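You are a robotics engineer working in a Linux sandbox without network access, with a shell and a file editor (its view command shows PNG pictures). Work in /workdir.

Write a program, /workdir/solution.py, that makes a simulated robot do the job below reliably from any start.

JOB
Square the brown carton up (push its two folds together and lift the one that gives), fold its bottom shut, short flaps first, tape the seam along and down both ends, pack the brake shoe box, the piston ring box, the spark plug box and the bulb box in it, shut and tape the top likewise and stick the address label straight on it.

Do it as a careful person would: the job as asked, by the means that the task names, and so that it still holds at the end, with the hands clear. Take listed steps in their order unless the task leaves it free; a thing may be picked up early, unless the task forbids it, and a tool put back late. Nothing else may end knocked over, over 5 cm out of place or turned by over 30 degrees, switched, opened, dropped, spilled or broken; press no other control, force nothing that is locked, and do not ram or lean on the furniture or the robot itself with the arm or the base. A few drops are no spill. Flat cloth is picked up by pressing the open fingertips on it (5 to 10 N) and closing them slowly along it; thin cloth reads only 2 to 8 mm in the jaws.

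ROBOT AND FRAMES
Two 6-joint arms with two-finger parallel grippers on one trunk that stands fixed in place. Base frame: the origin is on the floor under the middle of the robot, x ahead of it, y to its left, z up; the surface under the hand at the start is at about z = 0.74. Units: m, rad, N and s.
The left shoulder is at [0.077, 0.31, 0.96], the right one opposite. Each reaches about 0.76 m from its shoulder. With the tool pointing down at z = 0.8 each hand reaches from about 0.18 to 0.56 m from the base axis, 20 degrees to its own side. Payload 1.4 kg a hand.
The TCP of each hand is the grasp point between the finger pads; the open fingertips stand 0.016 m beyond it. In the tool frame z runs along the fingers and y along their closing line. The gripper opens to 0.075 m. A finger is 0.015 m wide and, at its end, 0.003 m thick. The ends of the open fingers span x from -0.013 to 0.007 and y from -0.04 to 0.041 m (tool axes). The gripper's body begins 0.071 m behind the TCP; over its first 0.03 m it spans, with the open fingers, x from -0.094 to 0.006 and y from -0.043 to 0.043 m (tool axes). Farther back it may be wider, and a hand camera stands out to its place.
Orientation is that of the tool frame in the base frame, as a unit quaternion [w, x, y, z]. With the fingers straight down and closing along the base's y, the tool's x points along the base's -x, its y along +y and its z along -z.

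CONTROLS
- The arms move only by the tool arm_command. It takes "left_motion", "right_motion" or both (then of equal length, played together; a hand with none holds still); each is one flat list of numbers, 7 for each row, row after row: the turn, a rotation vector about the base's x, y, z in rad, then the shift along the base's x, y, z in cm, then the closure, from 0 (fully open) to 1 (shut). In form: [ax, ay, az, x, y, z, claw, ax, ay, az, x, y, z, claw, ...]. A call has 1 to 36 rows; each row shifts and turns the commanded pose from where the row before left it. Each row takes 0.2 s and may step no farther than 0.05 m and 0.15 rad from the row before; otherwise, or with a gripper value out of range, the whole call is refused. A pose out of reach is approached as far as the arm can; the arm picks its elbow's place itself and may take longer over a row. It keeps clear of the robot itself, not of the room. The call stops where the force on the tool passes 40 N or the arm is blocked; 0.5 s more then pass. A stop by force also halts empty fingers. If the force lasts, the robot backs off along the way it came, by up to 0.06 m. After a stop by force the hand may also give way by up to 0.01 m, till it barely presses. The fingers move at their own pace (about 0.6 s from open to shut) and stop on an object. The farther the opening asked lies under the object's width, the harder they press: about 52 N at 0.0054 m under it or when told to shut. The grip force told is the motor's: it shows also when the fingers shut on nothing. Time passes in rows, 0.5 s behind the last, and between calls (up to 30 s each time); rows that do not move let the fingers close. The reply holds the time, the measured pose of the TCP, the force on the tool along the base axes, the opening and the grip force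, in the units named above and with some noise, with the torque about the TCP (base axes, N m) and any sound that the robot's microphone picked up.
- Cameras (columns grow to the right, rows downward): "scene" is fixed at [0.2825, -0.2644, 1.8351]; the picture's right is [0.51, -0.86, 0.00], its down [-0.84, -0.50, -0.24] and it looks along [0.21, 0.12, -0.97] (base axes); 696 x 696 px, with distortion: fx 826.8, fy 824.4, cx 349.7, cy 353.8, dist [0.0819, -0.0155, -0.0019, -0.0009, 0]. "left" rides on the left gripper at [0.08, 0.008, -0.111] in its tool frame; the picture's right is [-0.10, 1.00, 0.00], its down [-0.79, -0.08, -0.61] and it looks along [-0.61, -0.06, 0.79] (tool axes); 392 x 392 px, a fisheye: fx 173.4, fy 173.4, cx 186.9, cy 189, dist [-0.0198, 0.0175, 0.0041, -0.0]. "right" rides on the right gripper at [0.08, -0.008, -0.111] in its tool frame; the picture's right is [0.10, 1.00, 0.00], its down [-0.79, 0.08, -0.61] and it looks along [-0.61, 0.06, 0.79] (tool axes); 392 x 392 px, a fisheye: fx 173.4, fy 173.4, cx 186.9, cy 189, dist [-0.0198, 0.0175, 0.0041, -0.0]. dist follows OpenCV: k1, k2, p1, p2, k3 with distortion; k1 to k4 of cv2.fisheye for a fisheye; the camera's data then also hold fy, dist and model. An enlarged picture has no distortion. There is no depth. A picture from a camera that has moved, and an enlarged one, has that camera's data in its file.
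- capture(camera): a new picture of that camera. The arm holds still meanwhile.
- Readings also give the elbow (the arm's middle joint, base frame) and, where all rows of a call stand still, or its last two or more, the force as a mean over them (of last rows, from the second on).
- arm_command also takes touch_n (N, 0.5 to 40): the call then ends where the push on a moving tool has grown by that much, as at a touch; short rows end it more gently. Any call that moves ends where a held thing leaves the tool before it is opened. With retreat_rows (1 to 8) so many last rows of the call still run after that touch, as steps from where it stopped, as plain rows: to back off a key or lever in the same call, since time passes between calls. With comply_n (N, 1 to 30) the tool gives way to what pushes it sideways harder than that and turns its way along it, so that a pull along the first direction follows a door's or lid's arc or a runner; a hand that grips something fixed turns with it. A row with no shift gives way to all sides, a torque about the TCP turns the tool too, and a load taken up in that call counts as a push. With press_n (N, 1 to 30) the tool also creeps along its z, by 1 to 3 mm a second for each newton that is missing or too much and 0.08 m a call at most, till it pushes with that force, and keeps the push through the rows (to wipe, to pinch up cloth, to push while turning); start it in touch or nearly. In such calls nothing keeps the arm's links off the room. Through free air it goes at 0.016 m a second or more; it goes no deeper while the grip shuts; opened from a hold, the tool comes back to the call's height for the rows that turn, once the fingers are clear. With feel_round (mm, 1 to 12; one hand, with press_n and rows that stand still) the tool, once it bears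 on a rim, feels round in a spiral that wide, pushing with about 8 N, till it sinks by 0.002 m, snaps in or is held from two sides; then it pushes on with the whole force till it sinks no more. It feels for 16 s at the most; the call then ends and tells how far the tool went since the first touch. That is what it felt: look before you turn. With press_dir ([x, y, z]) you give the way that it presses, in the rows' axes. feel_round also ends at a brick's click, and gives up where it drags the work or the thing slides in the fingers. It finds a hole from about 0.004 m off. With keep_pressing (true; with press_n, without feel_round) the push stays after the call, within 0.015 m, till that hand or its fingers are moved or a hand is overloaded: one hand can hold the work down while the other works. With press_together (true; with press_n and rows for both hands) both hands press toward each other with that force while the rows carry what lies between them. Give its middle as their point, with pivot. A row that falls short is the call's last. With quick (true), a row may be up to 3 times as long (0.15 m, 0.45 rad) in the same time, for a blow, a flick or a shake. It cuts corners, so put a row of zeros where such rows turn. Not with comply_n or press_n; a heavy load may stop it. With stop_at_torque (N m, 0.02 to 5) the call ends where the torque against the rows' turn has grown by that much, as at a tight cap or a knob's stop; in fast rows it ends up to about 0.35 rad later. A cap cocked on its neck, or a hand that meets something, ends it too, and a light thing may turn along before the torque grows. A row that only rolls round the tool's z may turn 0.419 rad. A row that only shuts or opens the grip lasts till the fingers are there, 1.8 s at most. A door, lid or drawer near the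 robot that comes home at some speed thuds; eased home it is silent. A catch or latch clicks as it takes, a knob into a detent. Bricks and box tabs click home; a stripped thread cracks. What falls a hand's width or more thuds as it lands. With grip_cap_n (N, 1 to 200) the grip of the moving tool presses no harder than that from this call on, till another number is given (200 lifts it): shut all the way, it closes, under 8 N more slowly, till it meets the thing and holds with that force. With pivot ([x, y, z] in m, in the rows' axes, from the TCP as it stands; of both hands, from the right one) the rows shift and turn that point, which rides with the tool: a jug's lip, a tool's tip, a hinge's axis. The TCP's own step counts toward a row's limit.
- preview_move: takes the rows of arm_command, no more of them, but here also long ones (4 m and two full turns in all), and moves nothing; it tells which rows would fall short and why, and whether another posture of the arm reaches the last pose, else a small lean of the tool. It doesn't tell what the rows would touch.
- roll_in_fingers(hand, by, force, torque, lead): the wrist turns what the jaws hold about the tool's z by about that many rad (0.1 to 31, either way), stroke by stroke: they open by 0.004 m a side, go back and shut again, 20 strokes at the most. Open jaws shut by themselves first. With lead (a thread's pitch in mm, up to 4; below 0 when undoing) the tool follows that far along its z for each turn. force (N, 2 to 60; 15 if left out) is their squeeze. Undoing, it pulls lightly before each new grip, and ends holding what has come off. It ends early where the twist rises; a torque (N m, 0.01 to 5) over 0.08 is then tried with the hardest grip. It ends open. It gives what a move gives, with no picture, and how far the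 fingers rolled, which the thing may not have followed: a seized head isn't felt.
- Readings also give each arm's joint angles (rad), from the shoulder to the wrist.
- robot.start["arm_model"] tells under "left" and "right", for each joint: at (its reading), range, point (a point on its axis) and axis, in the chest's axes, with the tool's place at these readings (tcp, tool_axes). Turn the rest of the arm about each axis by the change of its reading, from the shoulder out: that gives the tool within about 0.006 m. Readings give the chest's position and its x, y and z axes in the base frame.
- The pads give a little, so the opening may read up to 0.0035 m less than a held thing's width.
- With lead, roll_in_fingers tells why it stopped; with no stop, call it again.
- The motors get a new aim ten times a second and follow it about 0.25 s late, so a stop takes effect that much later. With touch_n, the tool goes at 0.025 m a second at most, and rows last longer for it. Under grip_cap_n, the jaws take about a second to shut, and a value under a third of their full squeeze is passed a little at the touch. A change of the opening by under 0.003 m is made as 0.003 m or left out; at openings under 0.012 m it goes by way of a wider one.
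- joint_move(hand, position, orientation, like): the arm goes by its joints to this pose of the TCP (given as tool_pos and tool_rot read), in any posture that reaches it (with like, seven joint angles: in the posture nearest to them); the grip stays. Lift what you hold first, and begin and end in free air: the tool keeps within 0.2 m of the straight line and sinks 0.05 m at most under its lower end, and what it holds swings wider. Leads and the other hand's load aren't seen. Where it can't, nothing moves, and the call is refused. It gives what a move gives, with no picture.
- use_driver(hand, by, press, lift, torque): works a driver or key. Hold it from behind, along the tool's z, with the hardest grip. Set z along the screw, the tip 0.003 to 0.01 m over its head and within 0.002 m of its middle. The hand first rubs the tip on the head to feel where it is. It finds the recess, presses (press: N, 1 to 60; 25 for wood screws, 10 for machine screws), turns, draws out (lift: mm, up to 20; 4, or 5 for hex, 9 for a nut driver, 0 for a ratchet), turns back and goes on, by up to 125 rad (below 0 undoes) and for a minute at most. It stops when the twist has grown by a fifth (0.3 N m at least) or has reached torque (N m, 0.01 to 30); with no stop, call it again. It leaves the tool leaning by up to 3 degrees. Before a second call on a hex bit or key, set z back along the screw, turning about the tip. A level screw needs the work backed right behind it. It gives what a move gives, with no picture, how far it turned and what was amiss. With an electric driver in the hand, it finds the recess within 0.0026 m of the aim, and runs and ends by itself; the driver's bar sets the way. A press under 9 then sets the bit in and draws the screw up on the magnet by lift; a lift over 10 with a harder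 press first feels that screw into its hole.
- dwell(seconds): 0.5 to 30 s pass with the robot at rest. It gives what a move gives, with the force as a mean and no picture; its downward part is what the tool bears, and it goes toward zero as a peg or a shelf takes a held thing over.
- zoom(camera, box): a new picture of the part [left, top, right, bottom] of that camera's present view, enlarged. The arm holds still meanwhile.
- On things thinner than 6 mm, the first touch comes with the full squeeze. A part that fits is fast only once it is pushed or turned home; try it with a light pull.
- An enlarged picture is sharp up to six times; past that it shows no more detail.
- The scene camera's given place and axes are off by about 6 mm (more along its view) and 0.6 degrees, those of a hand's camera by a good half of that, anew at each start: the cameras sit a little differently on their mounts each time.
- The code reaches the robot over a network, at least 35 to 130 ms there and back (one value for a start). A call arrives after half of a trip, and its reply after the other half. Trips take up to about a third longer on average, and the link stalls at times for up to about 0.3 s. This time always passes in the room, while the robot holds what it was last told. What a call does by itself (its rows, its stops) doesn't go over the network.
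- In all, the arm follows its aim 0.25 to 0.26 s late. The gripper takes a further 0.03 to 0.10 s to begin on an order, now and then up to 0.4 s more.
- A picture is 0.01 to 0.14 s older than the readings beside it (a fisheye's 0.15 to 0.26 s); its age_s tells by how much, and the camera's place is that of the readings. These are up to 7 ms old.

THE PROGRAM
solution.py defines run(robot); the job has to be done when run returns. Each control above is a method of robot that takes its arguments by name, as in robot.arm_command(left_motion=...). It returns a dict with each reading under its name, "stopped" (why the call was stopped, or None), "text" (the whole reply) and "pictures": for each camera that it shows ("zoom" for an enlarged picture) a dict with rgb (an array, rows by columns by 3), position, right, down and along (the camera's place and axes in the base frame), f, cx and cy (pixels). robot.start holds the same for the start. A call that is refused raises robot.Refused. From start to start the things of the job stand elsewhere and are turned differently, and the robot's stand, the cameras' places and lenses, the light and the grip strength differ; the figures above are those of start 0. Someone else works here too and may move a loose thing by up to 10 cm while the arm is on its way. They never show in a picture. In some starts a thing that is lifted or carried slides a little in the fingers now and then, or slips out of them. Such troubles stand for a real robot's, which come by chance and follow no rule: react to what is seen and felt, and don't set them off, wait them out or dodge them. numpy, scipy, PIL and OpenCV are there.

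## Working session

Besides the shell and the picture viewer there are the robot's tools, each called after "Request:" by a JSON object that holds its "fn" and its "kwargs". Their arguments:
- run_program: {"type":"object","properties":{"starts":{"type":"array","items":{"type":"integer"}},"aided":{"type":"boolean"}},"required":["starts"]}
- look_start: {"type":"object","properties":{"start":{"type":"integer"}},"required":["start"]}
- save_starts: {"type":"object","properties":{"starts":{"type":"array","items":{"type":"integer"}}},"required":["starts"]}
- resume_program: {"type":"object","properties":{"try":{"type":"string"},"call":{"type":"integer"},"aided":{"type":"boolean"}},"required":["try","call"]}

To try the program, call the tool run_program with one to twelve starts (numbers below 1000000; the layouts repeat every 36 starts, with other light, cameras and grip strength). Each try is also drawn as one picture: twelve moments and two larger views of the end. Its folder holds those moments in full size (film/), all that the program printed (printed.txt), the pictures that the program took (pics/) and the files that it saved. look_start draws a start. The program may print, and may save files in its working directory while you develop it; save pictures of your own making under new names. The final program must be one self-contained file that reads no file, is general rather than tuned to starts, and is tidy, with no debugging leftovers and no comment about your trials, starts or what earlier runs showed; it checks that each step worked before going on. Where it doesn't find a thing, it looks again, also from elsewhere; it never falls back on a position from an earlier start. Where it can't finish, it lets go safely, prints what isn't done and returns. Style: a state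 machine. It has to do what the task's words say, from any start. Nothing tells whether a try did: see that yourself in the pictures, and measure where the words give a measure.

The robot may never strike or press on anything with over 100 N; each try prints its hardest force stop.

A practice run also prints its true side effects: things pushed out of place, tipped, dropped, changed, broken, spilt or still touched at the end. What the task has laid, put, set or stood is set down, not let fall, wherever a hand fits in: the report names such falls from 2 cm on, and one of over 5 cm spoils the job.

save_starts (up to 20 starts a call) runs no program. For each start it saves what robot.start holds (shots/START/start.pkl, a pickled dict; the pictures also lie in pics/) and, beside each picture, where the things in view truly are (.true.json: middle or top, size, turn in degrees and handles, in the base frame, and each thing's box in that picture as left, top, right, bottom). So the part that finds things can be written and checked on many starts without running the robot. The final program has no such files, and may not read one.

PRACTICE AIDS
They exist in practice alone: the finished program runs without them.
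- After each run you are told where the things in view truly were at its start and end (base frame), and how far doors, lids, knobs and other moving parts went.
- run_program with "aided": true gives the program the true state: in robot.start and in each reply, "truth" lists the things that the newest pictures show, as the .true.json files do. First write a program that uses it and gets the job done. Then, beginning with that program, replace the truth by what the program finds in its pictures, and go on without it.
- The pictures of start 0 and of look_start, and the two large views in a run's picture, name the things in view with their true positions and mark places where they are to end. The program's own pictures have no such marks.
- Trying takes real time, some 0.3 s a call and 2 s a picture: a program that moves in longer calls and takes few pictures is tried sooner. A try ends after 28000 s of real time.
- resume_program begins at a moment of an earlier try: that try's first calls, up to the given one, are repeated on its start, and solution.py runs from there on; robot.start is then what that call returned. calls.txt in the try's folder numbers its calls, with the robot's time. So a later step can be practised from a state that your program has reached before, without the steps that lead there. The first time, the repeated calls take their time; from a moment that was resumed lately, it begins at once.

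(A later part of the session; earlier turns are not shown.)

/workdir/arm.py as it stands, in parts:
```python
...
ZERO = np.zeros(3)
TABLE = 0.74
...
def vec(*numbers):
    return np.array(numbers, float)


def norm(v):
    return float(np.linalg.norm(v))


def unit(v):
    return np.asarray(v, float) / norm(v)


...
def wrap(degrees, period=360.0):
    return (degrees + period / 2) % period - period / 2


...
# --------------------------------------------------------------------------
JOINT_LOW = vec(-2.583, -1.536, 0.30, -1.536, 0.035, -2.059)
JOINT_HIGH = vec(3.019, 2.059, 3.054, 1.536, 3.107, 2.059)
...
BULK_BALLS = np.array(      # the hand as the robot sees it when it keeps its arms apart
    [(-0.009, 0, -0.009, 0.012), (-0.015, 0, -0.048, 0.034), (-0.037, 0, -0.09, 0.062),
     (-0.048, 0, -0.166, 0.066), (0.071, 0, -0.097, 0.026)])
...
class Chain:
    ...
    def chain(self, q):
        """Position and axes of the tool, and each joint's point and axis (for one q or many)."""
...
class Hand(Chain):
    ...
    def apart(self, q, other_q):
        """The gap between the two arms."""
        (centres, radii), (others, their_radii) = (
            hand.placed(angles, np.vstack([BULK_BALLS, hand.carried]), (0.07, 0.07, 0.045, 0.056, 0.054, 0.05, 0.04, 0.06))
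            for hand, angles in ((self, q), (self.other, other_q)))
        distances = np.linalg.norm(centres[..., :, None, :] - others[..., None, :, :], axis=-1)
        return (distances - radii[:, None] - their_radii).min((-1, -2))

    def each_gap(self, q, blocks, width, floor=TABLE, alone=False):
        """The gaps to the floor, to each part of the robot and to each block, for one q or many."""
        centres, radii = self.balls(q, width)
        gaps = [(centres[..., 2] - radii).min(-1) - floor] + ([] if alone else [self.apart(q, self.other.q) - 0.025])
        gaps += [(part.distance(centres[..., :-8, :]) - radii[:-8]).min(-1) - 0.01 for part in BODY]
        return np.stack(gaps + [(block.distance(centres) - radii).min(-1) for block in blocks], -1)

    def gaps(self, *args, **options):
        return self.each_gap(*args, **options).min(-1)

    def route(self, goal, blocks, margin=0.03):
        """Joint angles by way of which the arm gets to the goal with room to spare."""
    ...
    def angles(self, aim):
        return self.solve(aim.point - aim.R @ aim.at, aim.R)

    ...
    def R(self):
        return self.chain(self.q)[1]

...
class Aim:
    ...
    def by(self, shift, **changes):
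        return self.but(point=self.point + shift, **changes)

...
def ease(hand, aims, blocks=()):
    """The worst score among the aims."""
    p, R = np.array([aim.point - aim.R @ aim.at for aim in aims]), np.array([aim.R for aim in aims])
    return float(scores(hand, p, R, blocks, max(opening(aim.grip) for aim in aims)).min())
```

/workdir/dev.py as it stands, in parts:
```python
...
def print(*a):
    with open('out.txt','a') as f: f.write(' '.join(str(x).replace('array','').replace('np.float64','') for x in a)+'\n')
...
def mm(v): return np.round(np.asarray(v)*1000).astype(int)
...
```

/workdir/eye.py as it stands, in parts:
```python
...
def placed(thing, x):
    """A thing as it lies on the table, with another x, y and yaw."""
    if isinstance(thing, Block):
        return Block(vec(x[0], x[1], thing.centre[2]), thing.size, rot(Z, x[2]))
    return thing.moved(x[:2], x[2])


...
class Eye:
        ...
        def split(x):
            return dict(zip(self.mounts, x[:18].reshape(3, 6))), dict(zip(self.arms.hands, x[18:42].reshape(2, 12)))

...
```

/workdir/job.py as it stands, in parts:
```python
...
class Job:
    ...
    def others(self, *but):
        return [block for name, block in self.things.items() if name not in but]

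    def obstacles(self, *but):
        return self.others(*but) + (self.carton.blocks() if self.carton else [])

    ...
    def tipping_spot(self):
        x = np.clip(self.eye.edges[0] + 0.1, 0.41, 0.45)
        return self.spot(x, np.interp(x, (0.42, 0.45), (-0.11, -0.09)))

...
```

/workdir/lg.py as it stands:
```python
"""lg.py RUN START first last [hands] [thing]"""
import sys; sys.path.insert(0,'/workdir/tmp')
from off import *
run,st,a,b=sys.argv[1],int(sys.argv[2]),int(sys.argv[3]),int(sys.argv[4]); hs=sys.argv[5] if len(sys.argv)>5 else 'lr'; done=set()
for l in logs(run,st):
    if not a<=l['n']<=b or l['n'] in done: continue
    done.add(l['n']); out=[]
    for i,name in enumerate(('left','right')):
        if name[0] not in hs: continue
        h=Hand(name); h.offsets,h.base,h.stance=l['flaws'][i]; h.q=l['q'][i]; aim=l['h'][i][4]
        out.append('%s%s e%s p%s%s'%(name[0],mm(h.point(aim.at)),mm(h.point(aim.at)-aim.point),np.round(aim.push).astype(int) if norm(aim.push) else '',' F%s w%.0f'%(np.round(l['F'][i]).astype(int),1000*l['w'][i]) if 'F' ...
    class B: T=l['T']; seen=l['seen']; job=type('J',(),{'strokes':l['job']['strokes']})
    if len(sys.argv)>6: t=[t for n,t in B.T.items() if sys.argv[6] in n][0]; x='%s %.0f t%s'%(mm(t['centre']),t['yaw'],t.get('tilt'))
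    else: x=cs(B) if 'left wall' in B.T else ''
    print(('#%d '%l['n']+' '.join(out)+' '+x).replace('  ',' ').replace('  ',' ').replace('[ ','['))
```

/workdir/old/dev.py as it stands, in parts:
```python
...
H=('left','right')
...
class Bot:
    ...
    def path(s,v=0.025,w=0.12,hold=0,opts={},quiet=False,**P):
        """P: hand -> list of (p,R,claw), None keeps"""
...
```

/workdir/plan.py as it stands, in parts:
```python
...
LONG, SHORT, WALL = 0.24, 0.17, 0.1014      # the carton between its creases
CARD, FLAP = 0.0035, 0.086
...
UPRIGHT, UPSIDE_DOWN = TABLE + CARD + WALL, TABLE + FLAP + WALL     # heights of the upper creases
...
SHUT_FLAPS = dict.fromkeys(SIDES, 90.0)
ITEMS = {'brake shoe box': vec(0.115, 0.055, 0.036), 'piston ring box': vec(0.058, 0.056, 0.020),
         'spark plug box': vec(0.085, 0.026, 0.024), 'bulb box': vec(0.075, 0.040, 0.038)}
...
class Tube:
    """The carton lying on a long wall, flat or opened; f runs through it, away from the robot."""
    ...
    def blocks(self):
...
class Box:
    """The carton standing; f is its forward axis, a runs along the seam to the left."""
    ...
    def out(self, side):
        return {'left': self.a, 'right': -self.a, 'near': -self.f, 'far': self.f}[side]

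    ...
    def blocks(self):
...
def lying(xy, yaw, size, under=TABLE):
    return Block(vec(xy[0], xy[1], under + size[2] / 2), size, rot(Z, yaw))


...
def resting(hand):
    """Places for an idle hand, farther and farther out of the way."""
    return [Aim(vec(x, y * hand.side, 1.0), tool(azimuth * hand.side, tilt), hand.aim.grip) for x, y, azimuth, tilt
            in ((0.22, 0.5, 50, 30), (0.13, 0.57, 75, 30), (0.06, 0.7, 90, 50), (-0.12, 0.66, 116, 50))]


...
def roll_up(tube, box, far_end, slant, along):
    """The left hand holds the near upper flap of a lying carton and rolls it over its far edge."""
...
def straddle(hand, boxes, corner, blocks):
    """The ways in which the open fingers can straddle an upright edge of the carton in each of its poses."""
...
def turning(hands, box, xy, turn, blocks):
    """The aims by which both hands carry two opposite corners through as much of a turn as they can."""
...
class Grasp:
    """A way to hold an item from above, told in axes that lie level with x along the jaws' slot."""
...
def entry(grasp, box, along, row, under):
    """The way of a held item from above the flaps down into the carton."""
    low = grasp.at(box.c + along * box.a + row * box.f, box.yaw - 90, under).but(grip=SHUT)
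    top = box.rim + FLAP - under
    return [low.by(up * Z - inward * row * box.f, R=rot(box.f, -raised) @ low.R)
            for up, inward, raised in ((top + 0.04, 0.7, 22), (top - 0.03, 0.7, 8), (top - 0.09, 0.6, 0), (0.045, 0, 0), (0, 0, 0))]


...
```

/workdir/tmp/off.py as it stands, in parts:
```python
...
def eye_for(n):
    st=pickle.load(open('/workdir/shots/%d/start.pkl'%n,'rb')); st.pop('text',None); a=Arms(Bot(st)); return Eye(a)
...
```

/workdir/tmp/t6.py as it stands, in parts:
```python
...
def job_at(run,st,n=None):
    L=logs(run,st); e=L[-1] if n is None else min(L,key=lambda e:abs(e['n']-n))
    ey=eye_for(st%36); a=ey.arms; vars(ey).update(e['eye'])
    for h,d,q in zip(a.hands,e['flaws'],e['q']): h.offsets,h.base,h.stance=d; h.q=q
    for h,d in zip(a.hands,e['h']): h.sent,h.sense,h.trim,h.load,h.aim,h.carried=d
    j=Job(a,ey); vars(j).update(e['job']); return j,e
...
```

```bash
cd /workdir && cat tmp/t6.py | head -20; cat > tmp/t21.py <<'E'
import sys; sys.path.insert(0,'/workdir/tmp')
from t6 import *
names=['tip','fing','body','wrist','cam','up1','up2','elb','f1','f2','f3','wr','bey']
def worst(L,R,a,c):
    (c1,r1),(c2,r2)=(h.placed(q,BULK_BALLS,(0.07,0.07,0.045,0.056,0.054,0.05,0.04,0.06)) for h,q in ((L,a),(R,c)))
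    d=np.linalg.norm(c1[:,None]-c2[None],axis=-1)-r1[:,None]-r2; i,j=np.unravel_index(d.argmin(),d.shape); return names[i],names[j],int(d.min()*1000)
j=job_at('103',0,249); L,R=j.hands; box=j.carton; xy=j.tipping_spot(); print(box.c,box.yaw,xy)
m,l,r,there=turning(j.hands,box,xy,wrap(185-box.yaw+60)-60,j.others()); print(m,there.c,there.yaw)
for a,c in zip(l,r): print(mm(a.point),mm(c.point),worst(L,R,L.angles(a),R.angles(c)),np.round(R.angles(c),2))
goal=r[0].by(0.045*Z-0.025*unit(r[0].push),push=ZERO); print(mm(goal.point)); v=R.route(goal,j.obstacles())
for q in [R.q,*v,R.angles(goal)]: print(mm(R.chain(q)[0]),worst(L,R,L.q,q))
E
python3 tmp/t21.py; grep -n "row 17" runs/103_start0/out.txt | head -1; sed -n 250p runs/103_start0/calls.txt
```

```text
from off import *
def job_at(run,st,n=None):
    L=logs(run,st); e=L[-1] if n is None else min(L,key=lambda e:abs(e['n']-n))
    ey=eye_for(st%36); a=ey.arms; vars(ey).update(e['eye'])
    for h,d,q in zip(a.hands,e['flaws'],e['q']): h.offsets,h.base,h.stance=d; h.q=q
    for h,d in zip(a.hands,e['h']): h.sent,h.sense,h.trim,h.load,h.aim,h.carried=d
    j=Job(a,ey); vars(j).update(e['job']); return j,e
if __name__=='__main__':
    j,e=job_at('098',21)
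    for k,b in j.things.items(): print(k,mm(b.centre),mm(b.size),round(place_of(b)[2]))
    print(mm(j.carton.c),j.carton.yaw)
    n='piston ring box'; it=j.things[n]
    for h in j.hands:
        g=grasps(h,it,j.others(n),range(0,56,9),(0,12,-12),(0,-0.3)); print(h.name,len(g),[round(m,2) for m,_ in g[:3]],j.shelf(h,n,it)[0])
31:  #250 right hand out of reach, approached as far as the arm can: row 17 (row 17: the arm would meet the other arm; short by 0.013 m and 0.017 rad)
250 565.8 s arm_commandTraceback (most recent call last):
  File "/workdir/tmp/t21.py", line 7, in <module>
    j=job_at('103',0,249); L,R=j.hands; box=j.carton; xy=j.tipping_spot(); print(box.c,box.yaw,xy)
                               ^^^^^^^
AttributeError: 'tuple' object has no attribute 'hands'
```

```bash
cd /workdir && sed -i "s/j=job_at('103',0,249)/j,_=job_at('103',0,249)/" tmp/t21.py && python3 tmp/t21.py
```

```text
[ 0.411 -0.112  0.927] -55.05775259128735 [ 0.41 -0.11]
0.17143409968499532 [ 0.41  -0.11   0.927] -140.05775259128734
[ 280 -114  907] [ 541 -110  907] ('wrist', 'f2', 38) [0.38 0.62 1.25 0.76 1.7  0.53]
[288 -66 907] [ 533 -157  907] ('body', 'cam', 81) [0.28 0.56 1.35 0.8  1.71 0.81]
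[313 -24 907] [ 508 -197  907] ('body', 'cam', 96) [0.18 0.44 1.51 0.82 1.67 1.08]
[351   5 907] [ 470 -226  907] ('body', 'cam', 108) [0.08 0.28 1.74 0.79 1.58 1.35]
[397  20 907] [ 423 -240  907] ('body', 'cam', 114) [-0.    0.07  2.03  0.71  1.47  1.62]
[ 566 -110  952]
[ 216 -497 1015] ('cam', 'up1', 135)
[ 366 -460 1037] ('body', 'up1', 150)
[ 505 -326 1020] ('wrist', 'up2', 118)
[ 557 -111  965] ('body', 'up2', 37)
```

```bash
cd /workdir && sed -i 's/JOINT_LOW = vec(-2.583, -1.536, 0.30,/JOINT_LOW = vec(-2.583, -1.536, 0.48,/' arm.py && cat > tmp/t22.py <<'E'
import sys; sys.path.insert(0,'/workdir/tmp')
from off import *
e=eye_for(0); H=e.arms.hands
for rim in (UPSIDE_DOWN,UPRIGHT):
  for xy in ((0.385,-0.075),(0.41,-0.11),(0.43,-0.11),(0.45,-0.09),(0.45,-0.04),(0.41,-0.04),(0.38,-0.04),(0.38,0.0)):
    o=[]
    for phi in range(0,181,10):
        box=Box(xy,phi-54.4,rim,SHUT_FLAPS); corner=vec(1,1,0)
        m=max(min(one[0],two[0],H[0].apart(one[2],two[2]).min()/0.06-0.7) for one,two in product(*(straddle(h,[box],h.side*corner,[]) for h in H)))
        o.append('%3.0f'%(100*m))
    print('%.2f'%rim,'%.3f %5.2f'%xy,' '.join(o))
print(' '*16,' '.join('%3d'%p for p in range(0,181,10)))
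E
python3 tmp/t22.py
```

```text
0.93 0.385 -0.07 -92 -85 -72   1  60  67  67  67  71  67  70  68  67  67  67  60  60  48  17
0.93 0.410 -0.11 -148 -92 -68 -19  22  49  60  67  67  67  67  67  67  67  63  60  60  42 -11
0.93 0.430 -0.11 -171 -123 -85 -85  10  45  60  60  67  67  67  67  67  60  60  60  60  32 -23
0.93 0.450 -0.09 -185 -138 -89 -85  -3  37  60  60  67  67  67  67  67  60  60  14 -66 -85 -85
0.93 0.450 -0.04 -92 -92 -92 -62 -13  35  60  66  67  68  67  67  60  60  30   3 -41 -85 -92
0.93 0.410 -0.04 -92 -85 -85  -5  60  60  67  67  70  67  70  68  67  67  60  60  38 -39 -85
0.93 0.380 -0.04 -85 -80  42  60  60  66  67  69  72  67  72  70  67  67  67  60  60  52  34
0.93 0.380  0.00  30  60  60  60  67  67  67  70  72  73  67  71  67  67  65  60  60  -1 -85
0.84 0.385 -0.07 -85  10  60  60  67  68  69  71  71  67  70  70  73  73  67  67  60  43  45
0.84 0.410 -0.11 -92 -92 -68 -19  60  67  68  68  69  68  67  70  73  73  67  67  50  55  22
0.84 0.430 -0.11 -103 -92 -75 -26  23  67  67  67  68  67  67  70  73  67  67  62  60  49  13
0.84 0.450 -0.09 -108 -92 -88 -40   8  60  67  67  67  67  67  69  67  67  67  60  60  53   9
0.84 0.450 -0.04 -92 -92 -85  -4  60  60  67  67  68  68  67  67  67  67  60  60  32 -60 -85
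0.84 0.410 -0.04 -85  19  58  60  67  67  68  69  70  67  70  68  72  67  67  67  43  31  38
0.84 0.380 -0.04  54  60  58  67  67  67  70  71  72  67  72  70  72  73  67  67  56  43  42
0.84 0.380  0.00  48  60  63  67  67  73  71  70  72  73  67  71  71  73  67  67  61  33  40
                   0  10  20  30  40  50  60  70  80  90 100 110 120 130 140 150 160 170 180
```

```bash
cd /workdir && cat > tmp/t23.py <<'E'
import sys; sys.path.insert(0,'/workdir/tmp')
from off import *
e=eye_for(0); H=e.arms.hands; L,R=H
for xy in ((0.45,-0.13),(0.45,-0.16),(0.47,-0.13)):
    o=[]
    for phi in range(0,181,10):
        box=Box(xy,phi-54.4,UPSIDE_DOWN,SHUT_FLAPS); corner=vec(1,1,0)
        m=max(min(one[0],two[0],H[0].apart(one[2],two[2]).min()/0.06-0.7) for one,two in product(*(straddle(h,[box],h.side*corner,[]) for h in H)))
        o.append('%3.0f'%(100*m))
    print('%.3f %5.2f'%xy,' '.join(o))
for xy,yaw in (((0.409,-0.216),4),((0.42,-0.2),0),((0.44,-0.2),0),((0.42,-0.17),0),((0.44,-0.17),0),((0.44,-0.17),10),((0.46,-0.17),0),((0.48,-0.2),0)):
    o=[]
    for way in ((40,0.03),(40,0.07),(50,0.05),(30,0.05),(60,0.05)):
        aims=roll_up(Tube(xy,yaw,90),Box((0.41,-0.11),15,UPSIDE_DOWN),WALL/2+FLAP,*way); aims=[aims[0].by(-0.07*X)]+aims
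        q=np.array([L.angles(a) for a in aims]); 
        o.append('e%3.0f a%3.0f %3.0f b%3.0f |'%(100*ease(L,aims),*[1000*L.apart(q,R.angles(resting(R)[k])).min() for k in (2,3)],1000*L.each_gap(q,[],0.0,alone=True)[:,1:].min()))
    print(xy,yaw,*o)
E
python3 tmp/t23.py
```

```text
0.450 -0.13 -93 -123 -92 -72 -72 -72  -9  60  62  64  67  67  65  60  60  60  20 -33 -85
0.450 -0.16 -72 -72 -72 -72 -72 -72 -72  41  60  60  67  67  67  60  60  60  44 -11 -42
0.470 -0.13 -72 -76 -73 -83 -72 -72 -72  24  60  60  67  67  60  60  41 -48 -85 -85 -85
(0.409, -0.216) 4 e-12 a 51  53 b -3 | e-229 a 86  88 b-36 | e-259 a 91  93 b-40 | e-12 a 39  41 b -3 | e-117 a107 109 b-18 |
(0.42, -0.2) 0 e-184 a 67  68 b-29 | e-235 a101 102 b-36 | e-111 a102 103 b-17 | e-125 a 54  56 b-20 | e 45 a118 119 b  6 |
(0.44, -0.2) 0 e-77 a 69  71 b-13 | e-102 a102 103 b-16 | e 22 a103 104 b  3 | e-88 a 58  59 b-14 | e 65 a119 120 b  9 |
(0.42, -0.17) 0 e-234 a 71  73 b-36 | e-236 a104 105 b-36 | e-112 a104 105 b-17 | e-323 a 61  63 b-50 | e 44 a120 121 b  6 |
(0.44, -0.17) 0 e-101 a 72  73 b-16 | e-103 a105 106 b-16 | e 21 a105 106 b  3 | e-189 a 61  63 b-30 | e 46 a121 122 b  9 |
(0.44, -0.17) 10 e-35 a 68  69 b -7 | e-261 a101 103 b-40 | e-151 a104 105 b-24 | e 46 a 55  57 b  6 | e-28 a120 121 b -5 |
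(0.46, -0.17) 0 e 32 a 72  74 b  4 | e  7 a106 107 b -0 | e 78 a106 107 b 10 | e-56 a 62  64 b-10 | e 50 a122 123 b 15 |
(0.48, -0.2) 0 e 91 a 70  72 b 12 | e 21 a104 105 b  2 | e 92 a105 105 b 12 | e 55 a 60  61 b 11 | e 77 a120 121 b 17 |
```

```bash
cd /workdir && cat > tmp/t24.py <<'E'
import sys; sys.path.insert(0,'/workdir/tmp')
from off import *
e=eye_for(0); H=e.arms.hands; L,R=H
def parts(aims,blocks):
    q=np.array([L.angles(a) for a in aims]); m=np.degrees(np.minimum(q-JOINT_LOW,JOINT_HIGH-q)).min(0); return '%3.0f(q%d)%4.0f'%(m.min(),m.argmin()+1,1000*L.gaps(q,blocks,0.0,-1,alone=True).min())
for xy,yaw in (((0.41,-0.075),19),((0.43,-0.057),19),((0.45,-0.04),19),((0.46,-0.03),19),((0.45,-0.02),19),((0.45,-0.04),10),((0.45,-0.04),28)):
  for row in (-0.037,0.037):
    o=[]
    for tilt in (12,20,28):
        g=Grasp(lying((0.4,0.3),0,ITEMS['brake shoe box']),0,0,tilt,0,0); box=Box(xy,yaw,UPRIGHT)
        best=max((ease(L,entry(g,box,al,row,TABLE+2*CARD),box.blocks()),al) for al in (0.01,0,-0.01,-0.02,-0.03,-0.04,-0.05))
        o.append('t%d %4.0f al%3.0f %s |'%(tilt,100*best[0],1000*best[1],parts(entry(g,box,best[1],row,TABLE+2*CARD),box.blocks())))
    print(xy,yaw,'%+.0f'%(row*1e3),*o)
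E
python3 tmp/t24.py; python3 lg.py 103 2 425 446 l | cut -c1-130 | tail -12; python3 - <<'E'
import sys; sys.path.insert(0,'/workdir/tmp')
from off import *
import glob
for st in (0,2,6,9,11,14,17,18,21,23,26,33):
    print(st,[l for l in open('/workdir/runs/103_start%d/out.txt'%st) if 'edges' in l][0].split('edges')[1].strip(),end='; ')
E
```

```text
(0.41, -0.075) 19 -37 t12    5 al-10   1(q3)   3 | t20   29 al-20  23(q3)   3 | t28   30 al-30  37(q3)   3 |
(0.41, -0.075) 19 +37 t12  -28 al  0  -5(q3)  -1 | t20   24 al-20  14(q3)   3 | t28   28 al-30  30(q3)   3 |
(0.43, -0.057) 19 -37 t12    1 al-10   0(q3)   3 | t20   29 al-20  23(q3)   3 | t28   30 al-40  32(q3)   3 |
(0.43, -0.057) 19 +37 t12  -72 al  0 -14(q3)  -1 | t20   23 al-20  11(q3)   3 | t28   27 al-30  28(q3)   3 |
(0.45, -0.04) 19 -37 t12   -2 al  0   9(q3)  -1 | t20   29 al-20  20(q3)   3 | t28   30 al-30  34(q3)   3 |
(0.45, -0.04) 19 +37 t12  -72 al  0 -14(q3)  -5 | t20   22 al-20   6(q3)   3 | t28   26 al-30  25(q3)   3 |
(0.46, -0.03) 19 -37 t12   -2 al  0   8(q3)  -1 | t20   29 al-20  20(q3)   3 | t28   30 al-40  29(q3)   3 |
(0.46, -0.03) 19 +37 t12  -72 al  0 -14(q3)  -7 | t20   17 al-20   3(q3)   3 | t28   26 al-30  23(q3)   3 |
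(0.45, -0.02) 19 -37 t12   27 al-10  13(q3)   3 | t20   30 al-20  29(q3)   3 | t28   30 al-30  41(q3)   3 |
(0.45, -0.02) 19 +37 t12   -8 al  0   5(q3)  -1 | t20   24 al-20  18(q3)   3 | t28   28 al-30  32(q3)   3 |
(0.45, -0.04) 10 -37 t12   -1 al  0  10(q3)  -1 | t20   29 al-20  20(q3)   3 | t28   30 al-40  29(q3)   3 |
(0.45, -0.04) 10 +37 t12  -72 al  0 -14(q3)  -8 | t20  -19 al-10   7(q3)  -3 | t28   25 al-30  18(q3)   3 |
(0.45, -0.04) 28 -37 t12   -3 al  0   7(q3)  -1 | t20   28 al-20  20(q3)   3 | t28   30 al-30  35(q3)   3 |
(0.45, -0.04) 28 +37 t12  -72 al  0 -14(q3)  -1 | t20   23 al-20  10(q3)   3 | t28   27 al-30  28(q3)   3 |
#434 l[391 328 821] e[0 0 0] p F[4 2 -1] w68 C [415 -45 792] y201 p180 ft=4?
#435 l[389 327 767] e[-1 0 2] p F[-1 1 2] w68 C [415 -45 792] y201 p180 ft=4?
#436 l[392 327 767] e[1 1 2] p F[1 0 2] w68 C [415 -45 792] y201 p180 ft=4?
#437 l[391 327 766] e[0 1 1] p F[1 0 2] w68 C [415 -45 792] y201 p180 ft=4?
#438 l[390 327 764] e[-1 1 -1] p F[-1 0 3] w39 C [415 -45 792] y201 p180 ft=4?
#439 l[398 327 836] e[7 1 0] p F[0 0 -3] w39 C [415 -45 792] y201 p180 ft=4?
#440 l[429 -60 997] e[2 -2 0] p F[-7 5 -5] w38 C [415 -45 792] y201 p180 ft=4
#441 l[441 -36 856] e[-10 13 -12] p F[0 0 0] w38 C [415 -45 792] y201 p180 ft=4
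#442 l[455 -49 852] e[4 0 17] p F[-1 0 2] w38 C [415 -45 792] y201 p180 ft=4
#443 l[444 -41 795] e[-7 8 -28] p[0 0 -2] F[7 -5 0] w38 C [415 -45 792] y201 p180 ft=4
#444 l[442 -40 781] e[-9 9 -14] p F[4 -3 1] w49 C [415 -45 792] y201 p180 ft=4
#446 l[463 -64 824] e[0 0 0] p F[-3 2 1] w49 C [423 -43 792] y200 p180 ft=4
0 [314 414]; 2 [312 446]; 6 [252 314]; 9 [202 466]; 11 [266 394]; 14 [304 512]; 17 [200 422]; 18 [318 368]; 21 [202 412]; 23 [200 300]; 26 [204 294]; 33 [200 292]; 
```

```bash
cd /workdir && for s in 14 0; do grep "^== long_flaps" runs/103_start$s/out.txt | head -1; done; python3 lg.py 103 14 188 216 lr | sed 's/ w0 / /g; s/ p F/ F/g' | cut -c1-190
```

```text
== long_flaps #182 t420 r12
== long_flaps #151 t353 r11
#188 l[290 -33 977] e[-1 1 0] F[-3 4 1] w2 r[429 -79 925] e[-3 4 1] p[0 0 -2] F[0 1 5] C [413 -109 876] y17 p0 lb=83 rb=93
#189 l[332 -23 957] e[2 -1 -1] p[0 0 -3] F[-2 0 3] w3 r[431 -78 925] e[-1 5 1] p[0 0 -2] F[-1 0 2] C [416 -110 877] y17 p0 fb=51 lb=87 rb=93
#190 l[332 -23 956] e[2 -1 -1] p[0 0 -3] F[-2 0 3] w2 r[434 -78 1004] e[2 6 -1] F[1 1 -2] C [415 -110 877] y17 p0 fb=52 lb=87 rb=87
#191 l[337 -20 943] e[0 1 -2] p[0 0 -3] F[1 -2 4] w2 r[431 -79 1004] e[0 5 0] F[0 1 -3] C [415 -110 877] y18 p0 fb=69 lb=88 rb=88
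#192 l[336 -19 942] e[0 1 -3] p[0 0 -3] F[0 -1 4] w2 r[381 -140 993] e[-1 3 1] F[4 1 1] w50 C [414 -110 876] y17 p0 fb=70 lb=89 rb=88
#193 l[338 -18 941] e[1 2 -4] p[0 0 -3] F[2 -2 2] w3 r[376 -143 944] e[-6 -1 -9] p[2 1 -6] F[-2 0 10] w50 C [416 -109 876] y18 p0 fb=71 lb=89 rb=88
#194 l[337 -18 946] e[1 3 -2] F[0 -2 -3] w16 r[378 -142 943] e[-4 0 -9] p[2 1 -6] F[0 0 8] w50 C [418 -108 876] y18 p0 fb=72 lb=89 rb=88
#195 l[350 49 958] e[3 1 0] F[-1 -2 -2] w16 r[379 -142 943] e[-3 1 -9] p[2 1 -6] F[0 0 8] w50 C [420 -107 876] y18 p0 bt=3 fb=72 lb=89 rb=88
#196 l[348 51 958] e[1 3 -1] F[-1 -1 -2] w16 r[375 -143 924] e[-12 -2 -10] p[0 0 -18] F[-1 0 20] w50 C [417 -108 876] y18 p0 fb=90 lb=90 rb=90
#197 l[487 12 987] e[-11 6 -4] F[1 -1 1] w75 r[376 -142 924] e[-11 -1 -10] p[0 0 -18] F[0 -1 19] w50 C [418 -108 876] y18 p0 fb=90 lb=90 rb=90
#198 l[450 -8 979] e[1 1 -10] p[-4 -1 -1] F[10 -2 1] w60 r[369 -145 922] e[-17 -4 -12] p[0 0 -18] F[-2 -2 22] w50 C [411 -110 876] y18 p0 bb=10 fb=90 ft=3 lb=90 rb=90
#199 l[436 -9 978] e[2 5 -6] p[-5 -1 -3] F[10 -2 1] w46 r[362 -147 921] e[-24 -6 -13] p[0 0 -18] F[-5 -1 24] w50 C [402 -111 876] y19 p0 bb=11 fb=90 ft=9 lb=90 rb=90
#200 l[427 -11 978] e[6 7 3] p[-5 -1 -5] F[11 -1 3] w46 r[355 -149 920] e[-31 -8 -14] p[0 0 -18] F[-7 -1 25] w50 C [396 -113 875] y20 p1 bb=11 bt=-3 fb=90 ft=13 lb=90 rb=90
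#201 l[419 -13 975] e[9 8 12] p[-4 -1 -7] F[7 2 8] w46 r[351 -151 919] e[-36 -10 -15] p[0 0 -18] F[-7 -2 27] w50 C [390 -115 874] y20 p1 bb=13 bt=-6 fb=90 ft=17 lb=90 rb=90
#202 l[421 -18 960] e[17 5 12] p[-2 -1 -9] F[6 7 11] w46 r[350 -151 919] e[-36 -10 -15] p[0 0 -18] F[-8 -2 25] w50 C [389 -115 874] y20 p1 bb=14 bt=-6 fb=90 ft=17 lb=90 rb=90
#203 l[406 -13 926] e[25 23 -7] p[0 0 -15] F[2 6 10] w46 r[350 -151 919] e[-36 -10 -15] p[0 0 -18] F[-5 -2 25] w50 C [390 -114 874] y20 p1 bb=5 bt=-6 fb=90 ft=17 lb=90 rb=90
#204 l[406 -13 926] e[25 23 -7] p[0 0 -15] F[1 5 11] w46 r[378 -143 982] e[-9 -2 -2] F[1 0 -2] w50 C [390 -114 874] y20 p1 bb=5 bt=-6 fb=53 ft=17 lb=90 rb=88
#205 l[406 -13 926] e[25 23 -7] p[0 0 -15] F[2 6 11] w46 r[219 -500 1003] e[-1 0 3] F[1 -2 2] w50 C [390 -115 874] y20 p1 bb=5 bt=-6 fb=53 ft=17 lb=90 rb=88
#206 l[405 -13 926] e[25 23 -7] p[0 0 -15] F[1 5 12] w46 r[508 -541 824] e[-5 7 -3] F[-8 4 -2] w60 C [390 -115 874] y20 p1 bb=5 bt=-6 fb=53 ft=17? lb=90 rb=88
#207 l[406 -13 926] e[25 23 -7] p[0 0 -15] F[2 5 10] w46 r[512 -542 830] e[-1 5 3] F[-8 5 -1] w60 C [390 -115 874] y20 p1 bb=5 bt=-6 fb=53 ft=17? lb=90 rb=88
#208 l[406 -13 926] e[25 23 -7] p[0 0 -15] F[1 6 11] w46 r[513 -552 831] e[0 -4 4] F[-9 6 -1] w60 C [390 -115 874] y20 p1 bb=5 bt=-6 fb=53 ft=17? lb=90 rb=88
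#209 l[405 -13 926] e[25 23 -7] p[0 0 -15] F[1 6 12] w46 r[513 -551 832] e[-1 -3 5] F[-9 5 -1] w60 C [390 -115 874] y20 p1 bb=5 bt=-6 fb=53 ft=17? lb=90 rb=88
#210 l[405 -13 926] e[25 23 -7] p[0 0 -15] F[1 6 12] w46 r[513 -551 832] e[-1 -3 5] F[-9 5 -1] w60 C [390 -115 874] y20 p1 bb=5 bt=-6 fb=53 ft=17? lb=90 rb=88
#211 l[405 -13 926] e[25 23 -7] p[0 0 -15] F[1 5 11] w46 r[518 -555 758] e[-2 -2 -9] F[2 -1 0] w60 C [390 -115 874] y20 p1 bb=5 bt=-6 fb=53 ft=17? lb=90 rb=88
#212 l[405 -13 926] e[25 23 -7] p[0 0 -15] F[1 7 10] w46 r[518 -555 757] e[-3 -2 -10] F[2 -1 1] w60 C [390 -115 874] y20 p1 bb=5 bt=-6 fb=53 ft=17? lb=90 rb=88
#213 l[405 -13 926] e[24 23 -7] p[0 0 -15] F[2 5 12] w46 r[520 -552 759] e[-1 1 -8] F[4 -3 -2] w60 C [390 -115 874] y20 p1 bb=5 bt=-6 fb=53 ft=17? lb=90 rb=88
#214 l[405 -13 926] e[24 23 -7] p[0 0 -15] F[1 6 12] w46 r[520 -552 762] e[-1 1 -5] F[4 -4 0] w22 C [390 -115 874] y20 p1 bb=5 bt=-6 fb=53 ft=17? lb=90 rb=88
#215 l[405 -13 926] e[24 23 -7] p[0 0 -15] F[2 5 12] w46 r[535 -559 844] e[15 -7 17] F[-4 2 -2] w22 C [390 -115 874] y20 p1 bb=5 bt=-6 fb=53 ft=17? lb=90 rb=88
#216 l[405 -13 926] e[24 23 -7] p[0 0 -15] F[2 5 11] w46 r[360 -523 812] e[-10 7 -5] F[6 -2 -6] w22 C [389 -115 874] y20 p1 bb=5 bt=-6 fb=53 ft=17? lb=90 rb=88
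```

```bash
cd /workdir && python3 lg.py 103 26 255 272 r gun | cut -c1-130; sed -n '/#265/,$p' runs/103_start26/out.txt | cut -c1-150 | head -24; python3 lg.py 103 11 538 545 r gun | cut -c1-130
```

```text
#255 r[375 -532 837] e[5 -2 0] p F[-1 0 -2] w60 [401 -481 769] 42 t0
#256 r[370 -530 827] e[0 0 0] p F[0 1 2] w60 [401 -481 769] 42 t0
#257 r[371 -532 827] e[1 -2 0] p F[0 0 2] w60 [401 -481 769] 42 t0
#258 r[367 -528 825] e[-3 2 -2] p F[0 1 0] w60 [401 -481 769] 42 t0
#259 r[367 -528 825] e[-3 2 -2] p F[0 1 2] w60 [401 -481 769] 42 t0
#260 r[367 -528 825] e[-3 2 -2] p F[0 1 2] w60 [401 -481 769] 42 t0
#261 r[363 -535 766] e[-3 2 -1] p F[0 0 2] w60 [401 -481 769] 42 t0
#262 r[363 -535 766] e[-3 1 -1] p F[0 0 2] w60 [401 -481 769] 42 t0
#263 r[369 -538 769] e[2 -2 2] p F[-4 4 2] w60 [401 -481 769] 42 t0
#264 r[368 -537 770] e[2 0 3] p F[-2 2 3] w22 [401 -481 770] 43 t2
#265 r[380 -534 824] e[0 0 0] p F[0 0 0] w0 [407 -509 769] 43 t0
#266 r[380 -534 824] e[0 0 0] p F[0 -2 0] w0 [407 -509 769] 43 t0
#267 r[380 -534 824] e[0 0 0] p F[-1 1 1] w0 [407 -509 769] 43 t0
#268 r[380 -534 824] e[0 0 0] p F[1 0 1] w0 [407 -509 769] 43 t0
#269 r[380 -533 824] e[0 0 0] p F[0 1 0] w12 [407 -509 769] 43 t0
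#270 r[380 -579 870] e[0 -2 3] p F[-2 4 0] w12 [407 -509 769] 43 t0
#271 r[378 -577 869] e[-2 0 2] p F[-2 4 -1] w12 [407 -509 769] 43 t0
#272 r[218 -500 1004] e[-2 0 4] p F[1 -2 3] w12 [407 -509 769] 43 t0
  #265 stopped in row 3 (right hand): the held thing left the tool; [-0.  2.  4.] [0. 0. 0.]
tape: a move was cut short: stopped in row 3 (right hand): the held thing left the tool; the commanded pose is now the measured one
  #266 stopped in row 1 (right hand): the held thing left the tool; [-0.  1.  3.] [ 0. -2.  0.]
 #273 B[ 382 -109] y17 90/90/90/90 q0.8 0.9 e[-5 -2] 1 C [ 387 -107  876] y17 p0 bb=53? fb=53 lb=88? rb=88
== tape #273 t581 r16
 #275 B[ 371 -162] y25 90/90/90/90 q0.8 0.9 e[-4 -3] 0 C [ 375 -159  876] y24 p0 bb=54 fb=52 lb=87 rb=87
 #277 B[ 370 -160] y23 90/90/90/90 q0.9 0.9 e[-4 -3] 0 C [ 374 -157  876] y23 p0 bb=52 fb=52 lb=87 rb=87
 #279 B[ 347 -216] y33 90/90/90/90 q0.8 0.9 e[-4 -3] 0 C [ 350 -213  876] y32 p0 bb=55 fb=52 lb=87 rb=87
 #281 B[ 347 -216] y32 90/90/90/90 q0.8 0.9 e[-4 -3] 0 C [ 351 -213  876] y32 p0 bb=52 fb=52 lb=87 rb=87
 #283 B[ 314 -252] y45 90/90/90/90 q0.6 0.9 e[-4 -4] 0 C [ 318 -248  876] y45 p0 bb=55 fb=52 lb=87 rb=87
 #285 B[ 314 -252] y45 90/90/90/90 q0.7 0.9 e[-4 -4] 0 C [ 318 -248  876] y45 p0 bb=52 fb=52 lb=87 rb=87
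tape: the carton does not stay in its place
 #292 B[ 314 -252] y45 90/90/90/90 q0.7 0.9 e[-4 -4] 0 C [ 318 -248  876] y45 p0 bb=52 fb=52 lb=87 rb=87
== tape #292 t624 r17
 #294 B[ 308 -265] y49 90/90/90/90 q0.4 0.9 e[-1 -7] 0 C [ 309 -258  876] y49 p0 bb=55 fb=52 lb=87 rb=87
 #301 gun [ 402 -514] e[-5 -5] 1
 #307 B[ 305 -261] y49 90/90/90/90 q0.7 0.9 e[-4 -4] 0 C [ 309 -258  876] y49 p0 bb=81 fb=61 lb=89 rb=89
  #308 !limit right [ 0.  0.  5. 31.  0.  0.]
  #309 !limit right [ 0.  0.  5. 25.  0.  0.]
  #310 !limit right [ 0.  0.  0. 24.  0.  0.]
  #311 !limit right [ 0.  0.  0. 34.  0.  0.]
  #312 !limit right [ 0.  0.  0. 36.  0.  0.]
  #313 !limit right [ 0.  0.  0. 39.  0.  0.]
  #314 !limit right [ 0.  0.  0. 42.  0.  0.]
#538 r[465 -677 820] e[1 4 -7] p F[0 0 -6] w22 [514 -636 818] 17 t4
#540 r[314 -36 862] e[-5 -1 -3] p F[3 2 -3] w22 [347 -119 979] 107 t90
#541 r[310 -22 849] e[-12 -5 -16] p F[-2 -3 -6] w22 [345 -99 969] 112 t89
#542 r[316 20 862] e[5 -4 -3] p F[-2 -4 -7] w22 [344 -61 982] 103 t92
#543 r[343 -51 1039] e[0 0 0] p F[0 1 -2] w22 [329 -46 983] 111 t91
#544 r[341 -53 1032] e[-2 -2 -7] p F[1 -1 -2] w22 [327 -49 977] 114 t89
#545 r[341 -53 1032] e[-2 -2 -7] p F[0 0 -2] w22 [327 -50 976] 114 t89
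```

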